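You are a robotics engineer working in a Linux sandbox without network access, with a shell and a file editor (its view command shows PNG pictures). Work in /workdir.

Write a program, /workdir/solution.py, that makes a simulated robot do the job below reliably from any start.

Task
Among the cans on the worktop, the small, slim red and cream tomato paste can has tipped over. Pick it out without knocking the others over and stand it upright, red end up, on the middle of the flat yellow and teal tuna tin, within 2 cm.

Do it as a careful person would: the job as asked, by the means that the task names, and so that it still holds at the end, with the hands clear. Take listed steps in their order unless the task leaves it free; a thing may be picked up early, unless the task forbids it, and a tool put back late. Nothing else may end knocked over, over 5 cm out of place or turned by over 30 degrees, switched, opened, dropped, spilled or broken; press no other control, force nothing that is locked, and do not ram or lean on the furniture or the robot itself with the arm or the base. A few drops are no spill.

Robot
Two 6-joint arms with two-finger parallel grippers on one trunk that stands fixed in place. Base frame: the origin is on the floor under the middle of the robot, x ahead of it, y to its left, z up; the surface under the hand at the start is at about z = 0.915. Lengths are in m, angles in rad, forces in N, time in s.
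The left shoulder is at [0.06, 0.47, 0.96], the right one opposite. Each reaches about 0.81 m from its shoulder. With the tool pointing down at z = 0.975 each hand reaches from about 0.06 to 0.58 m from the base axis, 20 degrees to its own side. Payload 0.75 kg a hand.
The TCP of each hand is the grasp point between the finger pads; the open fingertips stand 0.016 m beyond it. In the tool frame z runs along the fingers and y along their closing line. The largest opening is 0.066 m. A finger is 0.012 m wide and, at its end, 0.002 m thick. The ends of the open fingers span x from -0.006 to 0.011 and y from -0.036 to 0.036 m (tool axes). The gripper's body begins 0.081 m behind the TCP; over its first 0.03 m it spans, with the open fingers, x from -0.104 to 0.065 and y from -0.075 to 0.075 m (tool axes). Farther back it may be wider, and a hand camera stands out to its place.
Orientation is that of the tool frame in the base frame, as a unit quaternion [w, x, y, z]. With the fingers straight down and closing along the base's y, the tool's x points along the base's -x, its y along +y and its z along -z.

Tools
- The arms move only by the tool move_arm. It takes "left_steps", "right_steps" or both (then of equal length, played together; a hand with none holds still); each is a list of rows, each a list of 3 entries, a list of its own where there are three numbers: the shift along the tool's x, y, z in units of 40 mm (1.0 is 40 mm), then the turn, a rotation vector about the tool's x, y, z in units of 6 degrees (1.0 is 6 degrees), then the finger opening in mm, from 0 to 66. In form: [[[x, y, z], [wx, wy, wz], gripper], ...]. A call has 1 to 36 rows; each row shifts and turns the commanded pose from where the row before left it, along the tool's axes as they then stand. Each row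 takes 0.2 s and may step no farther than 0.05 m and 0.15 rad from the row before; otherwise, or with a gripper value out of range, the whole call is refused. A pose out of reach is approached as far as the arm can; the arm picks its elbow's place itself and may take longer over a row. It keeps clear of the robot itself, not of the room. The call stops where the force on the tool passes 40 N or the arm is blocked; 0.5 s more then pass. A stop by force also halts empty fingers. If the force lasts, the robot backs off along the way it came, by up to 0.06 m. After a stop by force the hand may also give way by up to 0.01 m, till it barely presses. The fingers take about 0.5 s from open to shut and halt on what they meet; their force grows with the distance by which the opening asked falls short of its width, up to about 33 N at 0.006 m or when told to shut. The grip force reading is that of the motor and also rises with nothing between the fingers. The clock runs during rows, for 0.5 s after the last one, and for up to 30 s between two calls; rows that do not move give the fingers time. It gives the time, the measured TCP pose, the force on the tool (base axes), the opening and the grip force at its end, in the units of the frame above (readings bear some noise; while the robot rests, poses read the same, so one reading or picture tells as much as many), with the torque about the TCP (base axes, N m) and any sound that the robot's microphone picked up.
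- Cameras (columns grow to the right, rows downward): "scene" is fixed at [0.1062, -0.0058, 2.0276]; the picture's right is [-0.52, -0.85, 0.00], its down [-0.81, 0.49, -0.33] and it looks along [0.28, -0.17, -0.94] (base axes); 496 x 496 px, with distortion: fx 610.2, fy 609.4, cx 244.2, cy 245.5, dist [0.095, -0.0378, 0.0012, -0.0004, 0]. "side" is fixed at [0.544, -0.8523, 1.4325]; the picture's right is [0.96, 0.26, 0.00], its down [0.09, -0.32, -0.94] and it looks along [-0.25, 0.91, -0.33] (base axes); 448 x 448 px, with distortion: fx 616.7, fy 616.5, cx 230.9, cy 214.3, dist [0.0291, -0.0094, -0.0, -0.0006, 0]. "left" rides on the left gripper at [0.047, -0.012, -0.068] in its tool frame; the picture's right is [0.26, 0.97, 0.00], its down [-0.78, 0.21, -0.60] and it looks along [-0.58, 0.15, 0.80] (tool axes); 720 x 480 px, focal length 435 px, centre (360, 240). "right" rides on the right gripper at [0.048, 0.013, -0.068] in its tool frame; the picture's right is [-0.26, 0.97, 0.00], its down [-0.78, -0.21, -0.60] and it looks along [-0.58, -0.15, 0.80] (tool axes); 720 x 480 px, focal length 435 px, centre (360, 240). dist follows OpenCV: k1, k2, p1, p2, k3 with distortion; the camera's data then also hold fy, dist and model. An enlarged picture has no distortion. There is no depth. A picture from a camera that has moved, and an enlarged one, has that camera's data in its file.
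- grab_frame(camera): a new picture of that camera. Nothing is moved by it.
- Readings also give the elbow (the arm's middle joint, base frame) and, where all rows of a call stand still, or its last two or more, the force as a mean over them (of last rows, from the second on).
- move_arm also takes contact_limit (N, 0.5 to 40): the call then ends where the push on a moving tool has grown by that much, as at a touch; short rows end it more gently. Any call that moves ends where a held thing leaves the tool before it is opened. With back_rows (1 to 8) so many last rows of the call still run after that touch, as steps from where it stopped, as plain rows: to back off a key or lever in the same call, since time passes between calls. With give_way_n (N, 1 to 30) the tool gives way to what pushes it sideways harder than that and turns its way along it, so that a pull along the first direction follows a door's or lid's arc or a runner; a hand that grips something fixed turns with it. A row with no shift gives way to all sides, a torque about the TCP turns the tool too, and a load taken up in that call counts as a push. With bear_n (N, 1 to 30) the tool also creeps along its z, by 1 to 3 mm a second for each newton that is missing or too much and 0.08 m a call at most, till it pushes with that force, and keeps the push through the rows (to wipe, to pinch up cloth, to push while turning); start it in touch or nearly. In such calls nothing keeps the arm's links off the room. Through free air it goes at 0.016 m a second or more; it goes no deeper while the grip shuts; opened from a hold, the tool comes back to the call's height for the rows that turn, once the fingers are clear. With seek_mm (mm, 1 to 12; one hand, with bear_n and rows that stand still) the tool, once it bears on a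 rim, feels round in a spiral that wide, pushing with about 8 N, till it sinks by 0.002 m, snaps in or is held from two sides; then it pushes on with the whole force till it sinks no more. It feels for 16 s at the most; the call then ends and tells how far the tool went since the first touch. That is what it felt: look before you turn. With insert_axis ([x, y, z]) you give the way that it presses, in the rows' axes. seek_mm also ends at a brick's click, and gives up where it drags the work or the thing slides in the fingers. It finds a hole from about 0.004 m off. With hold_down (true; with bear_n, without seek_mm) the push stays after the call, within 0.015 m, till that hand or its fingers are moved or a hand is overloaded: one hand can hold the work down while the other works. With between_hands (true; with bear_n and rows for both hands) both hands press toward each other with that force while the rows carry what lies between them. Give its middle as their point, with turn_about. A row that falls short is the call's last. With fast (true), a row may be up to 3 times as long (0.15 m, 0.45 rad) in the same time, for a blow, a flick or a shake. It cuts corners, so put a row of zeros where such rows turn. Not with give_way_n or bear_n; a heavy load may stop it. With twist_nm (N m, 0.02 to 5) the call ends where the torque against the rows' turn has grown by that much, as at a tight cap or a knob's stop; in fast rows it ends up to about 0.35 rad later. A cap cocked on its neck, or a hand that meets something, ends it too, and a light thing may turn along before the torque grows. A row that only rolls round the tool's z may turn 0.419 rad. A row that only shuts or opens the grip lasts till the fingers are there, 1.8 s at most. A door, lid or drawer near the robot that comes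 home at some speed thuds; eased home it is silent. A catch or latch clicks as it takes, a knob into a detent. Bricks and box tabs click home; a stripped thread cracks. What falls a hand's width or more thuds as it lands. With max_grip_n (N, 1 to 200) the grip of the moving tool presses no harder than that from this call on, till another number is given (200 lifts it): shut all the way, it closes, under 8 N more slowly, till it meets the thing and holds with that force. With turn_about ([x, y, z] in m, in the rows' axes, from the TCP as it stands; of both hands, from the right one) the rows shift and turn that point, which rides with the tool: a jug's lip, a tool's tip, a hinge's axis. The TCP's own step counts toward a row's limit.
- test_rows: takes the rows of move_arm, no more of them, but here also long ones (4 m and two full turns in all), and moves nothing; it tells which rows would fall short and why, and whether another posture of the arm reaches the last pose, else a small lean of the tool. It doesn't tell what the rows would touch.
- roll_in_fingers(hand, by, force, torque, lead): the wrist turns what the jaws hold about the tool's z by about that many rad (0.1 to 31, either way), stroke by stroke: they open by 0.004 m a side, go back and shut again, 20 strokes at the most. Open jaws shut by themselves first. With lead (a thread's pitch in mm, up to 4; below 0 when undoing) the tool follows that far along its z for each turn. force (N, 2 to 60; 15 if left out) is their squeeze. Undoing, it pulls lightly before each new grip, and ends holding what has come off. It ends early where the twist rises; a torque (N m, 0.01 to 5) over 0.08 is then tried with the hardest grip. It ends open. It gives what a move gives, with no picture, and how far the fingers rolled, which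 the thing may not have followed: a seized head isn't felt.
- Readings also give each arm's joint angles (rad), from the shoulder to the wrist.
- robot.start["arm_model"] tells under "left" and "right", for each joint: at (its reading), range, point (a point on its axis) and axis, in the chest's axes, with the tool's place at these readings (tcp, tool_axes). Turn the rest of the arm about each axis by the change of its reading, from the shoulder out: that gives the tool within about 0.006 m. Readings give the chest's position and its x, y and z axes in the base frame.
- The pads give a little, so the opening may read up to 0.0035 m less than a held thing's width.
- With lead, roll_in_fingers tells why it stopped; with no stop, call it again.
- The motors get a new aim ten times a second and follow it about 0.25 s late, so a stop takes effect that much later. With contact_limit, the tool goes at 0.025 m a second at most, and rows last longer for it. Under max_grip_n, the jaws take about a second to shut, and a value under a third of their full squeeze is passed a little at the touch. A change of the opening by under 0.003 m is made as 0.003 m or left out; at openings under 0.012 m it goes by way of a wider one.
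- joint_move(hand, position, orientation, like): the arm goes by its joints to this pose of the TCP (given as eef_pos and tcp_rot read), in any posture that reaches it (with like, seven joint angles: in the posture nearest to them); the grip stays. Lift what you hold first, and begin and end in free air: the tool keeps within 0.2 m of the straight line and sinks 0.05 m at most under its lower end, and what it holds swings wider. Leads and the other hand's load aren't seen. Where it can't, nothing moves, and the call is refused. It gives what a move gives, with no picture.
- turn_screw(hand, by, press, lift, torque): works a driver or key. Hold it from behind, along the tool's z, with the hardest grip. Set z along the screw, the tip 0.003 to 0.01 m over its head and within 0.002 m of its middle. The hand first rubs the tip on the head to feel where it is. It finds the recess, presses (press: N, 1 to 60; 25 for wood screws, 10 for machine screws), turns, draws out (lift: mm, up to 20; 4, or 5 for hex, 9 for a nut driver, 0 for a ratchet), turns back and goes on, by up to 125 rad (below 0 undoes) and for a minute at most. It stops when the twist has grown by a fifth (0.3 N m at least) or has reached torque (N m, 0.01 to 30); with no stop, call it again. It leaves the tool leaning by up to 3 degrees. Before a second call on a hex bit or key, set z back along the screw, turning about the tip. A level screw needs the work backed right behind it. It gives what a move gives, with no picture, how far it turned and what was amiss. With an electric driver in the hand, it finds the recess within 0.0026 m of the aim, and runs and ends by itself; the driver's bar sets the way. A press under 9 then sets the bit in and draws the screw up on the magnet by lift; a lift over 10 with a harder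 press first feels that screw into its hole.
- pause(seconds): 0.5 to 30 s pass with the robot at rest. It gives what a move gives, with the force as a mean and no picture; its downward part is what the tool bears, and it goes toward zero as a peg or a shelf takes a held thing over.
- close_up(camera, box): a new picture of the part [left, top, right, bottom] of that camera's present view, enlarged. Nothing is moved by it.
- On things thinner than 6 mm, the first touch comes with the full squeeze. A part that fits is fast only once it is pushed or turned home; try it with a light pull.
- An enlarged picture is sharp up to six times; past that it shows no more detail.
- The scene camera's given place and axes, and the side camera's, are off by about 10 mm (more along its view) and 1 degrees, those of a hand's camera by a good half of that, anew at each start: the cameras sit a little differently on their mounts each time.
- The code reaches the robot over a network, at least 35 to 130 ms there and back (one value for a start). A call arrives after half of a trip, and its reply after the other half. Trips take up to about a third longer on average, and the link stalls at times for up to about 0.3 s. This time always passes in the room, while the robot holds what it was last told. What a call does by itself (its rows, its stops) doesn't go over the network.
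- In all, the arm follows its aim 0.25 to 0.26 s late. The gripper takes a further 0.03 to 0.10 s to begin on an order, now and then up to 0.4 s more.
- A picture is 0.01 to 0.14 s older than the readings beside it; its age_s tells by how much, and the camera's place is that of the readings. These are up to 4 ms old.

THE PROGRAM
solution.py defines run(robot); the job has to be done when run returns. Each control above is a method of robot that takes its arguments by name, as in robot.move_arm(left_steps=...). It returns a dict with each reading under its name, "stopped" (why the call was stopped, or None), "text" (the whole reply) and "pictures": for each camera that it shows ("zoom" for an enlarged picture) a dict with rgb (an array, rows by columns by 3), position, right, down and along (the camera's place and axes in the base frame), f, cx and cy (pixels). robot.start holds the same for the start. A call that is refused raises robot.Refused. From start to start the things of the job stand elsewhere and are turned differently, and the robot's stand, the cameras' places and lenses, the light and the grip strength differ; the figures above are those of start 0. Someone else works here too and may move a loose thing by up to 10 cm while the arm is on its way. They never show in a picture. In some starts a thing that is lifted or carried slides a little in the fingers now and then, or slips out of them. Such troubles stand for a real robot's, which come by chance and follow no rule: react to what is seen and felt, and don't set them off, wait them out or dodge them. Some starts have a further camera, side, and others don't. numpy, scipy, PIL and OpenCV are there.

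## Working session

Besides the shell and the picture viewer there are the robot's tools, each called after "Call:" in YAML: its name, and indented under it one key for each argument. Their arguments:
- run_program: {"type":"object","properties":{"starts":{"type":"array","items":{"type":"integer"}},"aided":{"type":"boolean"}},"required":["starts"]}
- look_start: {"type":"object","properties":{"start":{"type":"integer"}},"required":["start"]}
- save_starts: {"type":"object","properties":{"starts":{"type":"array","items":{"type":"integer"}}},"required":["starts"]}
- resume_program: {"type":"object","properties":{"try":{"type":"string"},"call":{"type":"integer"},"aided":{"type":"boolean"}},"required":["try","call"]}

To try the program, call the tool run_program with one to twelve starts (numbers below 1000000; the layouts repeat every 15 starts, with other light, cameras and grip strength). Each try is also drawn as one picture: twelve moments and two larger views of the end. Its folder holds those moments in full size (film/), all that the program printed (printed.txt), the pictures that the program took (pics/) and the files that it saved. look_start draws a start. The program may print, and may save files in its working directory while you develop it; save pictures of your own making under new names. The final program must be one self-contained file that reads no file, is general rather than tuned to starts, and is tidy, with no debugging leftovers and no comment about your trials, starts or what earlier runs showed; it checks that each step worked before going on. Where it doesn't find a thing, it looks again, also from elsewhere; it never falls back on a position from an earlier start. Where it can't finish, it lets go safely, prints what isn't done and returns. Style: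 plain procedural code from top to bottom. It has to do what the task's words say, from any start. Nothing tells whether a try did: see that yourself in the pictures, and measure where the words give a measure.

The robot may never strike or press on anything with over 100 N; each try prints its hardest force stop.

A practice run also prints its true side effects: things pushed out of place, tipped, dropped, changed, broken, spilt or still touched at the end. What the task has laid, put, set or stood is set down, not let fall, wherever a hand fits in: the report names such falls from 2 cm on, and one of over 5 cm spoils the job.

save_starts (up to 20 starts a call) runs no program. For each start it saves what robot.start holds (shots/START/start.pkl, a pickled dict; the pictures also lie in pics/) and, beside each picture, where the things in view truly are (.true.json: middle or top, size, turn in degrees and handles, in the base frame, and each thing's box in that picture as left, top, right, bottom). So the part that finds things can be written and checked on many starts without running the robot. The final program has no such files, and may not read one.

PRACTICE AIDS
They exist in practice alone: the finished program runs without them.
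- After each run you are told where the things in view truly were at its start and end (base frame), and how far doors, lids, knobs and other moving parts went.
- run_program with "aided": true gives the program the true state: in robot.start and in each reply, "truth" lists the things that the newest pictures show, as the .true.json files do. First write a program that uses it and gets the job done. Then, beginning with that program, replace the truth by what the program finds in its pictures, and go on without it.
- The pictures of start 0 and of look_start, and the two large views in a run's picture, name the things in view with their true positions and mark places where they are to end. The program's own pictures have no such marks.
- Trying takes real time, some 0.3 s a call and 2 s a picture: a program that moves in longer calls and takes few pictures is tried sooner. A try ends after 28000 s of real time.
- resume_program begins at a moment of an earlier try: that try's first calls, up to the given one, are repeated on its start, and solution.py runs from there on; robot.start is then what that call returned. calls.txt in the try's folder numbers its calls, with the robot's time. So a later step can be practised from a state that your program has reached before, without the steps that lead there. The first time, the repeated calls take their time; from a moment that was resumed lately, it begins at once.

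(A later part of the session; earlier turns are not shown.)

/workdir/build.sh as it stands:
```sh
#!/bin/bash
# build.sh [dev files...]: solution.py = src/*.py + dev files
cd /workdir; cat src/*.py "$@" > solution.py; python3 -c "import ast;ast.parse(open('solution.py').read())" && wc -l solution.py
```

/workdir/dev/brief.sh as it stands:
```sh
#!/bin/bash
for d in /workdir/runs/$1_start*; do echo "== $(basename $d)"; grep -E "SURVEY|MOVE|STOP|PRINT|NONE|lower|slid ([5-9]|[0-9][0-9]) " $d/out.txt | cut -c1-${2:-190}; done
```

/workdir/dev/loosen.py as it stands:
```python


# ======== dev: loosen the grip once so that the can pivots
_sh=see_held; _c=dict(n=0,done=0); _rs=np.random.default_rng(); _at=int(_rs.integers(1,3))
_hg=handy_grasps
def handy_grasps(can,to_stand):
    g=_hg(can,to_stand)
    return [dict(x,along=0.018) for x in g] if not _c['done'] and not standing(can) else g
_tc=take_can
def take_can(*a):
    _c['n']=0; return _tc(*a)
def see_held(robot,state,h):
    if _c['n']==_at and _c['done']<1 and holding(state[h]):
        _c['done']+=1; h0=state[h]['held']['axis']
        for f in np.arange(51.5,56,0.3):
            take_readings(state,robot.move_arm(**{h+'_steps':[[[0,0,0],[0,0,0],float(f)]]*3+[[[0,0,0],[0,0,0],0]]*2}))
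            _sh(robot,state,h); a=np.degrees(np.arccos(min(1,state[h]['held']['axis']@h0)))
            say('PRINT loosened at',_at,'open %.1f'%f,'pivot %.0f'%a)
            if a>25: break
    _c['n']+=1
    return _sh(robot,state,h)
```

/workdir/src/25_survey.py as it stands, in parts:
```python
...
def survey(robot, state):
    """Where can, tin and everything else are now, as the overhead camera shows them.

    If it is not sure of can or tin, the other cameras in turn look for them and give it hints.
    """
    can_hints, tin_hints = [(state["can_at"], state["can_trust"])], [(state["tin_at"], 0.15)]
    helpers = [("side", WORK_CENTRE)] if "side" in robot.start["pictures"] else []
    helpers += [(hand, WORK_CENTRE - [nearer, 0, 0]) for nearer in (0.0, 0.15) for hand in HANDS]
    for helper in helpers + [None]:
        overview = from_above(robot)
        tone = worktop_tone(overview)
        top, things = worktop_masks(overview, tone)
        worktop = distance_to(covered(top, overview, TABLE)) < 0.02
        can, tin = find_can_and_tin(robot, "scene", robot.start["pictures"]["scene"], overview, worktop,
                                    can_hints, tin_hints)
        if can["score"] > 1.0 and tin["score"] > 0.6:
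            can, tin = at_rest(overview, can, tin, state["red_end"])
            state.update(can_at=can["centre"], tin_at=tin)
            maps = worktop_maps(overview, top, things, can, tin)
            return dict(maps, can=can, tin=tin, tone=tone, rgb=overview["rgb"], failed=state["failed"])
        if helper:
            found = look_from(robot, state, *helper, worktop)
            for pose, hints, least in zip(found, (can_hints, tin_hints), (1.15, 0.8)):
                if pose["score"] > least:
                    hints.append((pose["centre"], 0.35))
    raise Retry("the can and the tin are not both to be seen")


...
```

```bash
cd /workdir && dev/brief.sh 027 170; grep -c "can " runs/027_start53/out.txt; sed -n 1,200p runs/027_start55/out.txt | cut -c1-130 | grep -v " tin " | sed -n 18,70p
```

```text
== 027_start50
   0.0 SURVEY [0.4088 0.1193 0.942 ] [-1.   -0.01  0.  ] tin [0.3139 0.0676 0.955 ] off inf TRUE [0.43, 0.106, 0.942] tilt 90 tin [0.336, 0.053, 0.935]
   0.0 MOVE left al 0.008 dp 0.003 end 1 lean 32 from v0 to -24 goal [ 0.375  -0.05    0.9575] lift [-0.0209  0.0215  0.0715] 3.5s
  52.0 lower True [  2.9  -2.  -23.2] z [2, 1, 0, 0, -5, -7, -11, -15, -19, -23, -23, -23, -23] fz [-5, 3, 2, 4, 4, 5, 4, 3, 5, 8, 1] sense [ 1 -1  1  1 -1 -1] [ 1  1  1 
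  65.3 SURVEY [ 0.3858 -0.0536  0.9575] [0. 0. 1.] tin [0.3138 0.0671 0.955 ] off inf TRUE [0.408, -0.066, 0.957] tilt 0 tin [0.336, 0.053, 0.935]
  65.3 MOVE right al 0.008 dp 0.003 end 1.0 lean 45 from 17 to 17 goal [0.3138 0.0671 0.9975] lift [-0.0271 -0.0082  0.068 ] 0.0s
 105.9 lower True [ -0.1  -2.6 -23.5] z [-6, -2, 0, -4, -7, -10, -11, -15, -20, -22, -24, -24, -24, -23] fz [1, 2, 2, 2, 2, 1, 1, 5, 4, 8, 10, -6] sense [-1 -1  1  1  1 -
 119.0 SURVEY [0.3149 0.0663 0.9975] [0. 0. 1.] tin [0.3119 0.0666 0.955 ] off 0.002973607010600634 TRUE [0.336, 0.053, 0.997] tilt 0 tin [0.336, 0.053, 0.935]
 119.0 PRINT Done: the can stands on the tin, red end up, 3 mm off its middle. TRUE [0.336, 0.053, 0.997] tilt 0 tin [0.336, 0.053, 0.935]
== 027_start51
   0.0 SURVEY [0.4131 0.1064 0.942 ] [-1.    0.01  0.  ] tin [ 0.3231 -0.1573  0.955 ] off inf TRUE [0.43, 0.106, 0.942] tilt 90 tin [0.344, -0.163, 0.935]
   0.0 MOVE left al 0.008 dp 0.003 end 1 lean 32 from v0 to -23 goal [ 0.375  -0.025   0.9575] lift [-0.0212  0.0003  0.0545] 0.1s
  43.7 held slid 28 [21. -0. 23.] 48 w 0.0536
  43.7 MOVE left al 0.031222220899246488 dp -0.00017615996202489156 end 1 lean 48 from -23 to -23 goal [ 0.375  -0.025   0.9575] lift [-0.0313  0.013   0.028 ] 0.1s
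  60.8 lower True [ -1.2  -1.1 -26.2] z [16, 9, 0, -4, -8, -12, -17, -20, -22, -24, -24, -26, -26, -26, -26] fz [5, 4, 5, 5, 5, 6, 9, 12, 16, 15, 17, 16, -3] sense [-1  1
  60.8 held slid 8 [28. -4. 23.] 40 w 0.0528
  77.0 SURVEY [ 0.3736 -0.0237  0.9575] [0. 0. 1.] tin [ 0.3231 -0.1573  0.955 ] off inf TRUE [0.393, -0.026, 0.957] tilt 0 tin [0.344, -0.163, 0.935]
  77.0 MOVE right al 0.008 dp 0.003 end 1.0 lean 45 from 20 to 20 goal [ 0.3231 -0.1573  0.9975] lift [-0.0266 -0.0096  0.068 ] 0.1s
  88.3 PRINT Starting over: the can is not where it was. TRUE [0.337, -0.012, 0.957] tilt 0 tin [0.344, -0.163, 0.935]
  94.8 SURVEY [ 0.3183 -0.0087  0.9575] [0. 0. 1.] tin [ 0.323  -0.1571  0.955 ] off inf TRUE [0.337, -0.012, 0.957] tilt 0 tin [0.344, -0.163, 0.935]
  94.8 MOVE right al 0.008 dp 0.003 end 1.0 lean 45 from 26 to 26 goal [ 0.323  -0.1571  0.9975] lift [-0.0255 -0.0123  0.068 ] 0.1s
 118.5 STOP stopped in row 6 (right hand): the held thing left the tool; the commanded pose is now the measured one
 118.5 PRINT Starting over: the right arm was stopped: stopped in row 6 (right hand): the held thing left the tool; the commanded pose is now the measured one. TRUE [0.32
 126.0 SURVEY [ 0.3036 -0.0192  0.9575] [0. 0. 1.] tin [ 0.323  -0.1572  0.955 ] off inf TRUE [0.322, -0.023, 0.957] tilt 0 tin [0.344, -0.163, 0.935]
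 126.0 MOVE right al 0.008 dp 0.003 end 1.0 lean 45 from 27 to 27 goal [ 0.323  -0.1572  0.9975] lift [-0.0253 -0.0127  0.068 ] 0.1s
 169.9 lower True [  0.1   0.7 -22.8] z [4, 4, 0, -4, -9, -12, -16, -20, -23, -23, -23, -23] fz [5, 6, 5, 5, 5, 6, 8, 12, 14, -1] sense [ 1  1  1 -1 -1  1] [ 1  1  1 -1 -
 181.4 SURVEY [ 0.3228 -0.1591  0.9975] [0. 0. 1.] tin [ 0.3212 -0.1573  0.955 ] off 0.002393332816780595 TRUE [0.344, -0.163, 0.997] tilt 0 tin [0.344, -0.163, 0.935]
 181.4 PRINT Done: the can stands on the tin, red end up, 2 mm off its middle. TRUE [0.344, -0.163, 0.997] tilt 0 tin [0.344, -0.163, 0.935]
== 027_start52
   0.0 SURVEY [0.4453 0.0573 0.942 ] [-1.    0.01  0.  ] tin [ 0.3473 -0.1568  0.955 ] off inf TRUE [0.43, 0.056, 0.942] tilt 90 tin [0.336, -0.16, 0.935]
   0.0 MOVE left al 0.008 dp 0.003 end 1 lean 32 from v0 to -21 goal [ 0.4    -0.025   0.9575] lift [-0.0212  0.0002  0.0545] 0.1s
  24.9 held slid 6 [13. -0. -2.] 31 w 0.0502
  47.6 lower True [  1.1  -0.2 -23.1] z [3, -2, 0, -2, -7, -10, -14, -18, -22, -22, -22, -23] fz [-3, 4, 5, 5, 5, 4, 4, 7, 8, 2] sense [-1  1 -1 -1  1 -1] [-1  1  1 -1 -1
  60.6 SURVEY [ 0.392  -0.0284  0.9575] [0. 0. 1.] tin [ 0.3472 -0.1569  0.955 ] off inf TRUE [0.379, -0.031, 0.957] tilt 0 tin [0.336, -0.16, 0.935]
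  60.6 MOVE right al 0.008 dp 0.003 end 1.0 lean 45 from 18 to 18 goal [ 0.3472 -0.1569  0.9975] lift [-0.0269 -0.0088  0.068 ] 0.1s
 101.4 lower True [  1.3   1.  -25.7] z [5, 3, 0, -4, -9, -12, -16, -19, -23, -25, -25, -26, -26] fz [4, 6, 5, 4, 4, 4, 4, 8, 10, 15, 0] sense [-1  1  1 -1 -1  1] [-1  1 
 112.7 SURVEY [ 0.3455 -0.1542  0.9975] [0. 0. 1.] tin [ 0.3464 -0.1572  0.955 ] off 0.0031205510780371918 TRUE [0.336, -0.157, 0.997] tilt 0 tin [0.336, -0.16, 0.935]
 112.7 PRINT Done: the can stands on the tin, red end up, 3 mm off its middle. TRUE [0.336, -0.157, 0.997] tilt 0 tin [0.336, -0.16, 0.935]
== 027_start53
   0.0 SURVEY [0.4114 0.0566 0.942 ] [-1.   -0.02  0.  ] tin [ 0.3255 -0.0862  0.955 ] off inf TRUE [0.43, 0.056, 0.942] tilt 90 tin [0.342, -0.087, 0.935]
   0.0 MOVE left al 0.008 dp 0.003 end 1 lean 32 from v0 to -3 goal [0.375  0.05   0.9575] lift [-0.0212 -0.0005  0.0545] 0.1s
  46.6 lower True [  1.7  -2.4 -26.8] z [7, 2, 0, -2, -4, -8, -12, -17, -20, -25, -26, -27, -27, -27] fz [0, 4, 5, 4, 4, 4, 4, 4, 6, 9, 10, 0] sense [ 1  1  1  1 -1  1] [
  59.3 SURVEY [0.3771 0.0466 0.9575] [0. 0. 1.] tin [ 0.3254 -0.0868  0.955 ] off inf TRUE [0.395, 0.046, 0.957] tilt 0 tin [0.342, -0.087, 0.935]
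  59.3 MOVE left al 0.008 dp 0.003 end 1.0 lean 45 from -3 to -15 goal [ 0.3254 -0.0868  0.9975] lift [-0.0282  0.0016  0.068 ] 0.0s
 102.5 lower True [  2.1   2.1 -24.9] z [-8, -6, 0, -4, -4, -8, -14, -21, -23, -25, -25, -25, -25] fz [-11, 2, 4, 4, 3, 2, 3, 4, 4, 6, -10] sense [-1 -1 -1  1  1 -1] [-1 
 115.7 SURVEY [ 0.3312 -0.0828  0.9975] [0. 0. 1.] tin [ 0.3267 -0.0874  0.955 ] off 0.006471977331846357 TRUE [0.346, -0.083, 0.997] tilt 0 tin [0.342, -0.087, 0.935]
 115.7 PRINT Done: the can stands on the tin, red end up, 6 mm off its middle. TRUE [0.346, -0.083, 0.997] tilt 0 tin [0.342, -0.087, 0.935]
== 027_start54
   0.0 SURVEY [ 0.454  -0.0011  0.942 ] [-1.    0.01  0.  ] tin [ 0.3644 -0.0591  0.955 ] off inf TRUE [0.48, 0.006, 0.942] tilt 90 tin [0.391, -0.053, 0.935]
   0.0 MOVE right al 0.008 dp 0.003 end 1 lean 32 from v0 to 4 goal [ 0.45   -0.15    0.9575] lift [-0.0212  0.0002  0.0545] 0.1s
  52.8 lower True [  0.5   0.7 -20.7] z [8, 7, 0, -2, -6, -10, -15, -19, -20, -20, -20, -21] fz [-3, 4, 5, 5, 5, 4, 5, 9, 12, 2] sense [-1  1 -1  1  1 -1] [-1  1  1 -1 -1
  65.1 SURVEY [ 0.4478 -0.1516  0.9575] [0. 0. 1.] tin [ 0.3638 -0.0593  0.955 ] off inf TRUE [0.475, -0.147, 0.957] tilt 0 tin [0.39, -0.053, 0.935]
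  65.1 MOVE right al 0.008 dp 0.003 end 1.0 lean 45 from 4 to 4 goal [ 0.3638 -0.0593  0.9975] lift [-0.0282 -0.0022  0.068 ] 0.0s
 107.3 lower True [ -0.7   1.7 -23.6] z [2, 1, 0, -3, -5, -10, -14, -18, -23, -24, -24, -24] fz [3, 2, 6, 5, 6, 6, 5, 8, 10, 0] sense [ 1 -1  1 -1 -1  1] [ 1  1  1 -1 -1 
 120.2 SURVEY [ 0.3683 -0.0554  0.9975] [0. 0. 1.] tin [ 0.3642 -0.0567  0.955 ] off 0.004322199123261414 TRUE [0.393, -0.049, 0.997] tilt 0 tin [0.39, -0.053, 0.935]
 120.2 PRINT Done: the can stands on the tin, red end up, 4 mm off its middle. TRUE [0.393, -0.049, 0.997] tilt 0 tin [0.39, -0.053, 0.935]
== 027_start55
   0.0 SURVEY [0.4992 0.0717 0.942 ] [-1.    0.01  0.  ] tin [ 0.4412 -0.1861  0.955 ] off inf TRUE [0.48, 0.056, 0.942] tilt 90 tin [0.428, -0.203, 0.935]
   0.0 MOVE left al 0.008 dp 0.003 end 1 lean 32 from v0 to -16 goal [ 0.475  -0.05    0.9575] lift [-0.0212  0.0003  0.0545] 0.1s
  46.7 lower True [  0.   -0.9 -21.7] z [-2, 1, 0, -5, -8, -11, -16, -19, -21, -21, -21, -22] fz [-4, 4, 5, 4, 5, 5, 7, 4, 9, 1] sense [-1  1 -1  1  1 -1] [-1  1  1 -1 -1
  59.9 SURVEY [ 0.4747 -0.0479  0.9575] [0. 0. 1.] tin [ 0.4413 -0.186   0.955 ] off inf TRUE [0.458, -0.064, 0.957] tilt 0 tin [0.428, -0.203, 0.935]
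  59.9 MOVE right al 0.008 dp 0.003 end 1.0 lean 45 from 11 to 11 goal [ 0.4413 -0.186   0.9975] lift [-0.0278 -0.0052  0.068 ] 0.0s
  70.8 PRINT Starting over: the can is not where it was. TRUE [0.516, -0.002, 0.957] tilt 0 tin [0.428, -0.203, 0.935]
 119.2 SURVEY [0.5339 0.013  0.9575] [0. 0. 1.] tin [ 0.442  -0.1863  0.955 ] off inf TRUE [0.516, -0.002, 0.957] tilt 0 tin [0.428, -0.203, 0.935]
 119.2 MOVE right al 0.008 dp -0.0065 end 1.0 lean 35 from 15 to 15 goal [ 0.442  -0.1863  0.9975] lift [-0.0316 -0.0085  0.068 ] 0.1s
 166.7 lower True [ -0.5   2.  -25. ] z [10, 4, 0, -2, -7, -12, -15, -20, -23, -25, -25, -25] fz [-4, 5, 6, 5, 5, 5, 6, 8, 10, 2] sense [ 1  1 -1 -1  1  1] [ 1  1  1 -1 -
 177.4 SURVEY [ 0.4361 -0.181   0.9975] [0. 0. 1.] tin [ 0.4426 -0.1859  0.955 ] off 0.008176358337281678 TRUE [0.423, -0.198, 0.997] tilt 0 tin [0.428, -0.203, 0.935]
 177.4 PRINT Done: the can stands on the tin, red end up, 8 mm off its middle. TRUE [0.423, -0.198, 0.997] tilt 0 tin [0.428, -0.203, 0.935]
11
  36.1 #12 inhand 1.90 [ 0.4562 -0.0682  0.9846] [-0.01  0.04  1.  ] d [-3  0 -1]
  36.1 held slid 3 [12.  0. -3.] 32 w 0.0493
  46.7 lower True [  0.   -0.9 -21.7] z [-2, 1, 0, -5, -8, -11, -16, -19, -21, -21, -21, -22] fz [-4, 4, 5, 4, 5, 5, 7, 4, 9, 1] s
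  46.7 #13 near 1.92 [ 0.4597 -0.0668  0.9599] [-0.02 -0.01  1.  ] d [0 0 0]
  46.7 #13 inhand 1.92 [ 0.4597 -0.0668  0.9599] [-0.02 -0.01  1.  ] d [0 0 0]
  46.7 held slid 1 [12.  0. -3.] 32 w 0.0493
  53.1 #14 near 1.73 [ 0.4641 -0.0666  0.9617] [-0.05 -0.03  1.  ] d [6 1 5]
  53.1 #14 near 1.24 [ 0.4784 -0.0723  0.988 ] [-0.09  0.05 -0.99] d [20 -5 31]
  59.9 #16 can 1.22 [ 0.4762 -0.0458  0.972 ] [ 0.01 -0.    1.  ] d [ 0  2 14]
  59.9 MOVE right al 0.008 dp 0.003 end 1.0 lean 45 from 11 to 11 goal [ 0.4413 -0.186   0.9975] lift [-0.0278 -0.0052  0.068 ] 0.
  67.1 #19 near 1.68 [ 0.4692 -0.0559  0.9659] [-0.09  0.06  0.99] d [-5 -8  8]
  67.1 #19 near 1.17 [ 0.4784 -0.0538  0.9909] [ 0.02 -0.1  -1.  ] d [ 4 -6 33]
  70.8 #20 near 0.52 [ 0.5127 -0.0227  0.9739] [0.09 0.11 0.99] d [43 33  8]
  70.8 #21 near 0.53 [ 0.5127 -0.0223  0.9738] [0.07 0.1  0.99] d [43 34  8]
  76.9 #23 can 0.54 [0.2874 0.3643 0.9651] [0.16 0.97 0.15] d [ -9 -44  23]
  76.9 #24 can 0.54 [0.3186 0.3868 0.9484] [-0.99  0.1   0.01] d [-1 -1  6]
  76.9 #25 can 0.62 [0.3004 0.3864 0.9644] [0. 0. 1.] d [ 4 -2  7]
  76.9 #26 can 0.98 [0.535  0.0149 0.9807] [-0. -0.  1.] d [ 3  3 23]
  76.9 #27 can 0.69 [0.6129 0.2092 0.9499] [-0.01  0.   -1.  ] d [-3  9 -8]
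  76.9 #28 can 0.33 [ 0.6192 -0.2716  1.0277] [-0.01 -0.   -1.  ] d [-1 24 70]
  76.9 #29 can 0.66 [0.452  0.2165 0.9955] [ 0.02 -0.03  1.  ] d [ 8 -4 38]
  76.9 #30 can 0.62 [ 0.6184 -0.0592  0.9399] [ 0.01 -0.04 -1.  ] d [ -6  -3 -18]
  76.9 #31 can 0.84 [0.5893 0.075  1.0334] [ 0.   -0.01  1.  ] d [ 1  3 76]
  76.9 #34 can 0.67 [0.5033 0.2475 1.0145] [0.01 0.01 1.  ] d [55 35 57]
  76.9 #35 can 0.44 [0.5013 0.2457 0.9704] [-0.    0.01  1.  ] d [13 10 13]
  76.9 #36 can 0.60 [0.3822 0.1648 0.9453] [ 0.02 -0.01 -1.  ] d [-18 -23 -12]
  76.9 #37 can 0.48 [0.5724 0.17   0.9606] [-0.03 -0.01 -1.  ] d [4 2 3]
  76.9 #38 can 0.44 [0.6305 0.2182 0.9818] [ 0.    0.01 -1.  ] d [30 18 24]
  76.9 #39 can 0.19 [0.4222 0.2025 0.9395] [ 0.87  0.49 -0.06] d [-2 -1 -3]
  76.9 #40 can 0.40 [ 0.5947 -0.2645  0.9418] [-0.  0.  1.] d [-13 -25 -16]
  76.9 #41 can 0.40 [ 0.6355 -0.0107  1.0011] [-0.01 -0.    1.  ] d [23 37 44]
  76.9 #42 can 0.25 [0.4597 0.2052 0.9457] [-0.44  0.9  -0.03] d [0 1 4]
  76.9 #50 can 0.53 [0.2848 0.365  0.9548] [0.16 0.98 0.15] d [-11 -43  13]
  76.9 #51 can 0.55 [0.3218 0.3825 0.9636] [-0.99  0.11  0.03] d [ 2 -6 22]
  76.9 #52 can 0.66 [0.2973 0.3911 0.9477] [0.   0.01 1.  ] d [  1   3 -10]
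  76.9 #53 can 1.00 [0.5349 0.0148 0.9782] [-0.   -0.01  1.  ] d [ 3  3 21]
  76.9 #54 can 0.37 [ 0.6202 -0.2726  1.0247] [-0.  0.  1.] d [ 0 23 67]
  76.9 #55 can 0.67 [0.6129 0.2094 0.9482] [-0.    0.01 -1.  ] d [ 1  9 -9]
  76.9 #56 can 0.59 [0.2984 0.4208 0.9479] [ 0.01 -0.    1.  ] d [  2   1 -10]
  76.9 #57 can 0.69 [0.4523 0.2164 0.9984] [ 0.02 -0.03  1.  ] d [ 8 -8 41]
  76.9 #58 can 0.66 [ 0.6183 -0.0593  0.9383] [-0.   -0.04 -1.  ] d [ -6  -3 -19]
 111.6 #61 can 1.65 [ 0.5335 -0.0014  0.9324] [-0.03 -0.02  1.  ] d [ 21 -25 -25]
 119.2 #69 can 0.54 [0.2866 0.3637 0.9637] [0.16 0.97 0.15] d [ -9 -44  22]
 119.2 #70 can 0.99 [0.5348 0.0147 0.9775] [-0.   -0.01  1.  ] d [ 3  3 20]
 119.2 #71 can 0.54 [0.3212 0.3831 0.959 ] [-0.99  0.13  0.02] d [ 1 -5 17]
 119.2 #72 can 0.65 [0.2965 0.3916 0.945 ] [0.01 0.01 1.  ] d [  1   4 -13]
 119.2 #73 can 0.37 [ 0.621  -0.2747  1.0191] [-0.01  0.    1.  ] d [ 1 21 62]
 119.2 #74 can 0.65 [0.6131 0.2092 0.9488] [-0.    0.01 -1.  ] d [ 1 -3 -9]
 119.2 #75 can 0.68 [0.4519 0.2166 0.994 ] [ 0.02 -0.03  1.  ] d [ 8 -7 36]
 119.2 #76 can 0.85 [0.5896 0.0751 1.03  ] [ 0. -0.  1.] d [ 2  3 73]
 119.2 #77 can 0.65 [ 0.6182 -0.0587  0.944 ] [-0.   -0.04 -1.  ] d [ -6  -3 -14]
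 119.2 #78 can 0.58 [0.2999 0.4158 0.9563] [-0. -0.  1.] d [ 4 -4 -1]
 119.2 MOVE right al 0.008 dp -0.0065 end 1.0 lean 35 from 15 to 15 goal [ 0.442  -0.1863  0.9975] lift [-0.0316 -0.0085  0.068 ] 
```

```bash
cd /workdir && python3 - <<'EOF'
p='src/25_survey.py'; s=open(p).read()
s=s.replace('can["score"] > 1.0 and','can["score"] > (1.0 if helper else 0.8) and')
s=s.replace('''    If it is not sure of can or tin, the other cameras in turn look for them and give it hints.
''','''    If it is not sure of can or tin, the other cameras in turn look for them and give it hints.
    After the last of them a weaker match will do, since the hand's camera checks the can before any grip.
''')
open(p,'w').write(s)
EOF
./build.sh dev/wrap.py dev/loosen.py
```

```text
1226 solution.py
```

Call:
run_program:
  starts: [43,56,57,58,59,60]
  aided: true

```text
start 43: the program ran to its end; ended at 152 s after 112 calls; force stops 0; side effects: none; picture: runs/028_start43/film.png
truly, at the start (base frame, m): tomato paste can middle [0.43, 0.106, 0.942], turned -90.0 degrees; tuna can middle [0.345, -0.169, 0.935], turned -150.0 degrees; buckle middle [0.375, 0.555, 0.92], turned -60.0 degrees; cherry fizz can middle [0.38, 0.25, 0.976], turned -90.0 degrees; steel key middle [0.378, 0.632, 0.916], turned to -0.0 degrees (shut -70.0, open 70.0); brass key middle [0.342, 0.654, 0.916], turned to -0.0 degrees (shut -70.0, open 70.0); coffee maker brew button middle [0.609, -0.434, 1.111], slid to -0.0 (shut 0.0, open 0.002); phone middle [0.5, 0.42, 0.92], turned -12.0 degrees; house keys middle [0.37, 0.66, 0.916], turned -100.0 degrees; mild coffee pod middle [0.538, -0.464, 0.939], turned -102.0 degrees; decaf coffee pod middle [0.536, -0.52, 0.939], turned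 -96.0 degrees; dark coffee pod middle [0.539, -0.408, 0.939], turned -73.0 degrees; coffee pod tray middle [0.54, -0.47, 0.926], turned -90.0 degrees; gum pack flap middle [0.361, 0.747, 0.939], turned to -0.0 degrees (shut 0.0, open 150.0); blue mug middle [0.539, -0.663, 0.961], turned 110.0 degrees; iced tea can middle [0.54, 0.24, 0.976], turned -90.0 degrees
truly, at the end (base frame, m): tomato paste can middle [0.343, -0.168, 0.997], turned -147.0 degrees; tuna can middle [0.345, -0.169, 0.935], turned -150.0 degrees; buckle middle [0.375, 0.555, 0.92], turned -60.0 degrees; steel key middle [0.378, 0.632, 0.916], turned to -0.0 degrees (shut -70.0, open 70.0); cherry fizz can middle [0.38, 0.25, 0.976], turned -90.0 degrees; brass key middle [0.342, 0.654, 0.916], turned to -0.0 degrees (shut -70.0, open 70.0); coffee maker brew button middle [0.609, -0.434, 1.111], slid to -0.0 (shut 0.0, open 0.002); phone middle [0.5, 0.42, 0.92], turned -12.0 degrees; mild coffee pod middle [0.538, -0.464, 0.939], turned -102.0 degrees; decaf coffee pod middle [0.536, -0.52, 0.939], turned -96.0 degrees; dark coffee pod middle [0.539, -0.408, 0.939], turned -73.0 degrees; coffee pod tray middle [0.54, -0.47, 0.926], turned -90.0 degrees; gum pack flap middle [0.361, 0.747, 0.939], turned to -0.0 degrees (shut 0.0, open 150.0); gum pack middle [0.361, 0.765, 0.932], turned -98.0 degrees; blue mug middle [0.539, -0.663, 0.961], turned 110.0 degrees; white mug middle [0.551, -0.286, 0.961], turned -120.0 degrees
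truly, parts that move: steel key turns from -70 (shut) to 70 (open) degrees: -0 at the start, -0 to -0 on the way, -0 at the end; brass key turns from -70 (shut) to 70 (open) degrees: -0 at the start, -0 to -0 on the way, -0 at the end; coffee maker brew button slides from 0 (shut) to 2 (open) mm: -0 at the start, -0 to -0 on the way, -0 at the end; gum pack flap turns from 0 (shut) to 150 (open) degrees: -0 at the start, -0 to -0 on the way, -0 at the end; coffee maker lid turns from 0 (shut) to 85 (open) degrees: -0 at the start, -0 to -0 on the way, -0 at the end
Starting over: the can is not in the fingers.
Done: the can stands on the tin, red end up, 3 mm off its middle.

start 56: the program ran to its end; ended at 218 s after 149 calls; force stops 0; side effects: none; picture: runs/028_start56/film.png
truly, at the start (base frame, m): tomato paste can middle [0.43, 0.006, 0.942], turned -90.0 degrees; tuna can middle [0.277, -0.079, 0.935], turned -107.0 degrees; buckle middle [0.375, 0.455, 0.92], turned -60.0 degrees; brass key middle [0.342, 0.554, 0.916], turned to -0.0 degrees (shut -70.0, open 70.0); steel key middle [0.378, 0.532, 0.916], turned to -0.0 degrees (shut -70.0, open 70.0); house keys middle [0.37, 0.56, 0.916], turned -100.0 degrees; gum pack flap middle [0.361, 0.647, 0.939], turned to -0.0 degrees (shut 0.0, open 150.0); gum pack middle [0.361, 0.665, 0.932], turned -98.0 degrees; coffee maker brew button middle [0.609, -0.534, 1.111], slid to -0.0 (shut 0.0, open 0.002); dark coffee pod middle [0.539, -0.508, 0.939], turned -73.0 degrees; mild coffee pod middle [0.538, -0.564, 0.939], turned -102.0 degrees; white mug middle [0.551, -0.386, 0.961], turned -120.0 degrees; phone middle [0.5, 0.32, 0.92], turned -12.0 degrees; coffee pod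 tray middle [0.54, -0.57, 0.926], turned -90.0 degrees; memory stick middle [0.457, 0.67, 0.919], turned -125.0 degrees; decaf coffee pod middle [0.536, -0.62, 0.939], turned -96.0 degrees
truly, at the end (base frame, m): tomato paste can middle [0.281, -0.079, 0.997], turned -148.0 degrees; tuna can middle [0.277, -0.079, 0.935], turned -107.0 degrees; buckle middle [0.375, 0.455, 0.92], turned -60.0 degrees; brass key middle [0.342, 0.554, 0.916], turned to -0.0 degrees (shut -70.0, open 70.0); steel key middle [0.378, 0.532, 0.916], turned to -0.0 degrees (shut -70.0, open 70.0); house keys middle [0.37, 0.56, 0.916], turned -100.0 degrees; gum pack flap middle [0.361, 0.647, 0.939], turned to -0.0 degrees (shut 0.0, open 150.0); gum pack middle [0.361, 0.665, 0.932], turned -98.0 degrees; coffee maker brew button middle [0.609, -0.534, 1.111], slid to -0.0 (shut 0.0, open 0.002); dark coffee pod middle [0.539, -0.508, 0.939], turned -73.0 degrees; mild coffee pod middle [0.538, -0.564, 0.939], turned -102.0 degrees; white mug middle [0.551, -0.386, 0.961], turned -120.0 degrees; phone middle [0.5, 0.32, 0.92], turned -12.0 degrees; memory stick middle [0.457, 0.67, 0.919], turned -125.0 degrees; coffee pod tray middle [0.54, -0.57, 0.926], turned -90.0 degrees; decaf coffee pod middle [0.536, -0.62, 0.939], turned -96.0 degrees
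truly, parts that move: brass key turns from -70 (shut) to 70 (open) degrees: -0 at the start, -0 to -0 on the way, -0 at the end; steel key turns from -70 (shut) to 70 (open) degrees: -0 at the start, -0 to -0 on the way, -0 at the end; gum pack flap turns from 0 (shut) to 150 (open) degrees: -0 at the start, -0 to -0 on the way, -0 at the end; coffee maker brew button slides from 0 (shut) to 2 (open) mm: -0 at the start, -0 to -0 on the way, -0 at the end; bar top drawer slides from 0 (shut) to 210 (open) mm: 0 at the start, 0 to 0 on the way, 0 at the end
Starting over: the can is not in the fingers.
Done: the can stands on the tin, red end up, 3 mm off its middle.

start 57: the program ran to its end; ended at 153 s after 114 calls; force stops 0; side effects: none; picture: runs/028_start57/film.png
truly, at the start (base frame, m): tomato paste can middle [0.48, 0.106, 0.942], turned -90.0 degrees; tuna can middle [0.436, -0.161, 0.935], turned -139.0 degrees; buckle middle [0.425, 0.555, 0.92], turned -60.0 degrees; cherry fizz can middle [0.43, 0.25, 0.976], turned -90.0 degrees; brass key middle [0.392, 0.654, 0.916], turned to -0.0 degrees (shut -70.0, open 70.0); steel key middle [0.428, 0.632, 0.916], turned to -0.0 degrees (shut -70.0, open 70.0); house keys middle [0.42, 0.66, 0.916], turned -100.0 degrees; phone middle [0.55, 0.42, 0.92], turned -12.0 degrees; mild coffee pod middle [0.588, -0.464, 0.939], turned -102.0 degrees; decaf coffee pod middle [0.586, -0.52, 0.939], turned -96.0 degrees; dark coffee pod middle [0.589, -0.408, 0.939], turned -73.0 degrees; gum pack flap middle [0.411, 0.747, 0.939], turned to -0.0 degrees (shut 0.0, open 150.0); coffee pod tray middle [0.59, -0.47, 0.926], turned -90.0 degrees; gum pack middle [0.411, 0.765, 0.932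], turned -98.0 degrees; iced tea can middle [0.59, 0.24, 0.976], turned -90.0 degrees; blue mug middle [0.589, -0.663, 0.961], turned 110.0 degrees
truly, at the end (base frame, m): tomato paste can middle [0.434, -0.159, 0.997], turned 65.0 degrees; tuna can middle [0.436, -0.161, 0.935], turned -139.0 degrees; buckle middle [0.425, 0.555, 0.92], turned -60.0 degrees; cherry fizz can middle [0.43, 0.25, 0.976], turned -90.0 degrees; brass key middle [0.392, 0.654, 0.916], turned to -0.0 degrees (shut -70.0, open 70.0); steel key middle [0.428, 0.632, 0.916], turned to -0.0 degrees (shut -70.0, open 70.0); phone middle [0.55, 0.42, 0.92], turned -12.0 degrees; mild coffee pod middle [0.588, -0.464, 0.939], turned -102.0 degrees; decaf coffee pod middle [0.586, -0.52, 0.939], turned -96.0 degrees; dark coffee pod middle [0.589, -0.408, 0.939], turned -73.0 degrees; gum pack flap middle [0.411, 0.747, 0.939], turned to -0.0 degrees (shut 0.0, open 150.0); coffee pod tray middle [0.59, -0.47, 0.926], turned -90.0 degrees; gum pack middle [0.411, 0.765, 0.932], turned -98.0 degrees; blue mug middle [0.589, -0.663, 0.961], turned 110.0 degrees; iced tea can middle [0.59, 0.24, 0.976], turned -90.0 degrees; white mug middle [0.601, -0.286, 0.961], turned -120.0 degrees
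truly, parts that move: brass key turns from -70 (shut) to 70 (open) degrees: -0 at the start, -0 to -0 on the way, -0 at the end; steel key turns from -70 (shut) to 70 (open) degrees: -0 at the start, -0 to -0 on the way, -0 at the end; gum pack flap turns from 0 (shut) to 150 (open) degrees: -0 at the start, -0 to -0 on the way, -0 at the end; coffee maker lid turns from 0 (shut) to 85 (open) degrees: -0 at the start, -0 to -0 on the way, -0 at the end; coffee maker brew button slides from 0 (shut) to 2 (open) mm: -0 at the start, -0 to -0 on the way, -0 at the end
Starting over: the can is not in the fingers.
Done: the can stands on the tin, red end up, 4 mm off its middle.

start 58: the program ran to its end; ended at 235 s after 162 calls; force stops 0; side effects: none; picture: runs/028_start58/film.png
truly, at the start (base frame, m): tomato paste can middle [0.43, 0.106, 0.942], turned -90.0 degrees; tuna can middle [0.345, -0.169, 0.935], turned -150.0 degrees; buckle middle [0.375, 0.555, 0.92], turned -60.0 degrees; cherry fizz can middle [0.38, 0.25, 0.976], turned -90.0 degrees; steel key middle [0.378, 0.632, 0.916], turned to -0.0 degrees (shut -70.0, open 70.0); brass key middle [0.342, 0.654, 0.916], turned to -0.0 degrees (shut -70.0, open 70.0); coffee maker brew button middle [0.609, -0.434, 1.111], slid to -0.0 (shut 0.0, open 0.002); phone middle [0.5, 0.42, 0.92], turned -12.0 degrees; house keys middle [0.37, 0.66, 0.916], turned -100.0 degrees; mild coffee pod middle [0.538, -0.464, 0.939], turned -102.0 degrees; decaf coffee pod middle [0.536, -0.52, 0.939], turned -96.0 degrees; dark coffee pod middle [0.539, -0.408, 0.939], turned -73.0 degrees; coffee pod tray middle [0.54, -0.47, 0.926], turned -90.0 degrees; gum pack flap middle [0.361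, 0.747, 0.939], turned to -0.0 degrees (shut 0.0, open 150.0); blue mug middle [0.539, -0.663, 0.961], turned 110.0 degrees; iced tea can middle [0.54, 0.24, 0.976], turned -90.0 degrees
truly, at the end (base frame, m): tomato paste can middle [0.345, -0.166, 0.997], turned -99.0 degrees; tuna can middle [0.345, -0.169, 0.935], turned -150.0 degrees; buckle middle [0.375, 0.555, 0.92], turned -60.0 degrees; cherry fizz can middle [0.38, 0.25, 0.976], turned -90.0 degrees; coffee maker brew button middle [0.609, -0.434, 1.111], slid to -0.0 (shut 0.0, open 0.002); mild coffee pod middle [0.538, -0.464, 0.939], turned -102.0 degrees; decaf coffee pod middle [0.536, -0.52, 0.939], turned -96.0 degrees; phone middle [0.5, 0.42, 0.92], turned -12.0 degrees; dark coffee pod middle [0.539, -0.408, 0.939], turned -73.0 degrees; coffee pod tray middle [0.54, -0.47, 0.926], turned -90.0 degrees; gum pack flap middle [0.361, 0.747, 0.939], turned to -0.0 degrees (shut 0.0, open 150.0); blue mug middle [0.539, -0.663, 0.961], turned 110.0 degrees; white mug middle [0.551, -0.286, 0.961], turned -120.0 degrees; gum pack middle [0.361, 0.765, 0.932], turned -98.0 degrees; coffee maker lid middle [0.679, -0.39, 1.141], turned to -0.0 degrees (shut 0.0, open 85.0); iced tea can middle [0.54, 0.24, 0.976], turned -90.0 degrees
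truly, parts that move: steel key turns from -70 (shut) to 70 (open) degrees: -0 at the start, -0 to -0 on the way, -0 at the end; brass key turns from -70 (shut) to 70 (open) degrees: -0 at the start, -0 to -0 on the way, -0 at the end; coffee maker brew button slides from 0 (shut) to 2 (open) mm: -0 at the start, -0 to -0 on the way, -0 at the end; gum pack flap turns from 0 (shut) to 150 (open) degrees: -0 at the start, -0 to -0 on the way, -0 at the end; bar top drawer slides from 0 (shut) to 210 (open) mm: 0 at the start, 0 to 0 on the way, 0 at the end; coffee maker lid turns from 0 (shut) to 85 (open) degrees: -0 at the start, -0 to -0 on the way, -0 at the end; bar middle drawer slides from 0 (shut) to 210 (open) mm: 0 at the start, 0 to 0 on the way, 0 at the end
Starting over: the can is not in the fingers.
Done: the can stands on the tin, red end up, 4 mm off its middle.

start 59: the program ran to its end; ended at 324 s after 232 calls; force stops 0; side effects: none; picture: runs/028_start59/film.png
truly, at the start (base frame, m): tomato paste can middle [0.43, 0.056, 0.942], turned -90.0 degrees; tuna can middle [0.408, -0.243, 0.935], turned 64.0 degrees; buckle middle [0.375, 0.505, 0.92], turned -60.0 degrees; steel key middle [0.378, 0.582, 0.916], turned to -0.0 degrees (shut -70.0, open 70.0); brass key middle [0.342, 0.604, 0.916], turned to -0.0 degrees (shut -70.0, open 70.0); house keys middle [0.37, 0.61, 0.916], turned -100.0 degrees; gum pack flap middle [0.361, 0.697, 0.939], turned to -0.0 degrees (shut 0.0, open 150.0); dark coffee pod middle [0.539, -0.458, 0.939], turned -73.0 degrees; mild coffee pod middle [0.538, -0.514, 0.939], turned -102.0 degrees; phone middle [0.5, 0.37, 0.92], turned -12.0 degrees; cherry fizz can middle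 [0.38, 0.2, 0.976], turned -90.0 degrees; decaf coffee pod middle [0.536, -0.57, 0.939], turned -96.0 degrees; coffee pod tray middle [0.54, -0.52, 0.926], turned -90.0 degrees; gum pack middle [0.361, 0.715, 0.932], turned -98.0 degrees; white mug middle [0.551, -0.336, 0.961], turned -120.0 degrees; coffee maker lid middle [0.679, -0.44, 1.141], turned to -0.0 degrees (shut 0.0, open 85.0)
truly, at the end (base frame, m): tomato paste can middle [0.411, -0.24, 0.997], turned -139.0 degrees; tuna can middle [0.408, -0.243, 0.935], turned 64.0 degrees; buckle middle [0.375, 0.505, 0.92], turned -60.0 degrees; steel key middle [0.378, 0.582, 0.916], turned to -0.0 degrees (shut -70.0, open 70.0); brass key middle [0.342, 0.604, 0.916], turned to -0.0 degrees (shut -70.0, open 70.0); gum pack flap middle [0.361, 0.697, 0.939], turned to -0.0 degrees (shut 0.0, open 150.0); dark coffee pod middle [0.539, -0.458, 0.939], turned -73.0 degrees; mild coffee pod middle [0.538, -0.514, 0.939], turned -102.0 degrees; phone middle [0.5, 0.37, 0.92], turned -12.0 degrees; decaf coffee pod middle [0.536, -0.57, 0.939], turned -96.0 degrees; cherry fizz can middle [0.38, 0.2, 0.976], turned -90.0 degrees; coffee pod tray middle [0.54, -0.52, 0.926], turned -90.0 degrees; gum pack middle [0.361, 0.715, 0.932], turned -98.0 degrees; white mug middle [0.551, -0.336, 0.961], turned -120.0 degrees; coffee maker lid middle [0.679, -0.44, 1.141], turned to -0.0 degrees (shut 0.0, open 85.0); memory stick middle [0.457, 0.72, 0.919], turned -125.0 degrees
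truly, parts that move: steel key turns from -70 (shut) to 70 (open) degrees: -0 at the start, -0 to -0 on the way, -0 at the end; brass key turns from -70 (shut) to 70 (open) degrees: -0 at the start, -0 to -0 on the way, -0 at the end; gum pack flap turns from 0 (shut) to 150 (open) degrees: -0 at the start, -0 to -0 on the way, -0 at the end; coffee maker lid turns from 0 (shut) to 85 (open) degrees: -0 at the start, -0 to -0 on the way, -0 at the end; bar top drawer slides from 0 (shut) to 210 (open) mm: 0 at the start, 0 to 0 on the way, 0 at the end; coffee maker brew button slides from 0 (shut) to 2 (open) mm: -0 at the start, -0 to -0 on the way, -0 at the end
Starting over: the left arm was stopped: stopped in row 6 (left hand): the held thing left the tool; the commanded pose is now the measured one.
Starting over: the can is not in the fingers.
Starting over: the right arm was stopped: stopped in row 6 (right hand): the held thing left the tool; the commanded pose is now the measured one.
Starting over: the right arm was stopped: stopped in row 6 (right hand): the held thing left the tool; the commanded pose is now the measured one.
Done: the can stands on the tin, red end up, 6 mm off its middle.

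start 60: the program ran to its end; ended at 173 s after 122 calls; force stops 0; side effects: none; picture: runs/028_start60/film.png
truly, at the start (base frame, m): tomato paste can middle [0.48, 0.006, 0.942], turned -90.0 degrees; tuna can middle [0.464, -0.099, 0.935], turned 79.0 degrees; buckle middle [0.425, 0.455, 0.92], turned -60.0 degrees; brass key middle [0.392, 0.554, 0.916], turned to -0.0 degrees (shut -70.0, open 70.0); steel key middle [0.428, 0.532, 0.916], turned to -0.0 degrees (shut -70.0, open 70.0); house keys middle [0.42, 0.56, 0.916], turned -100.0 degrees; gum pack flap middle [0.411, 0.647, 0.939], turned to -0.0 degrees (shut 0.0, open 150.0); gum pack middle [0.411, 0.665, 0.932], turned -98.0 degrees; dark coffee pod middle [0.589, -0.508, 0.939], turned -73.0 degrees; mild coffee pod middle [0.588, -0.564, 0.939], turned -102.0 degrees; phone middle [0.55, 0.32, 0.92], turned -12.0 degrees; memory stick middle [0.507, 0.67, 0.919], turned -125.0 degrees; white mug middle [0.601, -0.386, 0.961], turned -120.0 degrees; cherry fizz can middle [0.43, 0.15, 0.976], turned -90.0 degrees; coffee pod tray middle [0.59, -0.57, 0.926], turned -90.0 degrees; decaf coffee pod middle [0.586, -0.62, 0.939], turned -96.0 degrees
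truly, at the end (base frame, m): tomato paste can middle [0.465, -0.098, 0.997], turned -15.0 degrees; tuna can middle [0.466, -0.103, 0.935], turned 79.0 degrees; buckle middle [0.425, 0.455, 0.92], turned -60.0 degrees; brass key middle [0.392, 0.554, 0.916], turned to -0.0 degrees (shut -70.0, open 70.0); gum pack flap middle [0.411, 0.647, 0.939], turned to -0.0 degrees (shut 0.0, open 150.0); gum pack middle [0.411, 0.665, 0.932], turned -98.0 degrees; dark coffee pod middle [0.589, -0.508, 0.939], turned -73.0 degrees; mild coffee pod middle [0.588, -0.564, 0.939], turned -102.0 degrees; white mug middle [0.601, -0.386, 0.961], turned -120.0 degrees; phone middle [0.55, 0.32, 0.92], turned -12.0 degrees; memory stick middle [0.507, 0.67, 0.919], turned -125.0 degrees; coffee pod tray middle [0.59, -0.57, 0.926], turned -90.0 degrees; decaf coffee pod middle [0.586, -0.62, 0.939], turned -96.0 degrees; cherry fizz can middle [0.43, 0.15, 0.976], turned -90.0 degrees; ginger soda can middle [0.56, -0.24, 0.976], turned -90.0 degrees; lanyard middle [0.571, 0.626, 0.92]
truly, parts that move: brass key turns from -70 (shut) to 70 (open) degrees: -0 at the start, -0 to -0 on the way, -0 at the end; steel key turns from -70 (shut) to 70 (open) degrees: -0 at the start, -0 to -0 on the way, -0 at the end; gum pack flap turns from 0 (shut) to 150 (open) degrees: -0 at the start, -0 to -0 on the way, -0 at the end; coffee maker lid turns from 0 (shut) to 85 (open) degrees: -0 at the start, -0 to -0 on the way, -0 at the end
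Starting over: the can is not in the fingers.
Done: the can stands on the tin, red end up, 3 mm off its middle.
```

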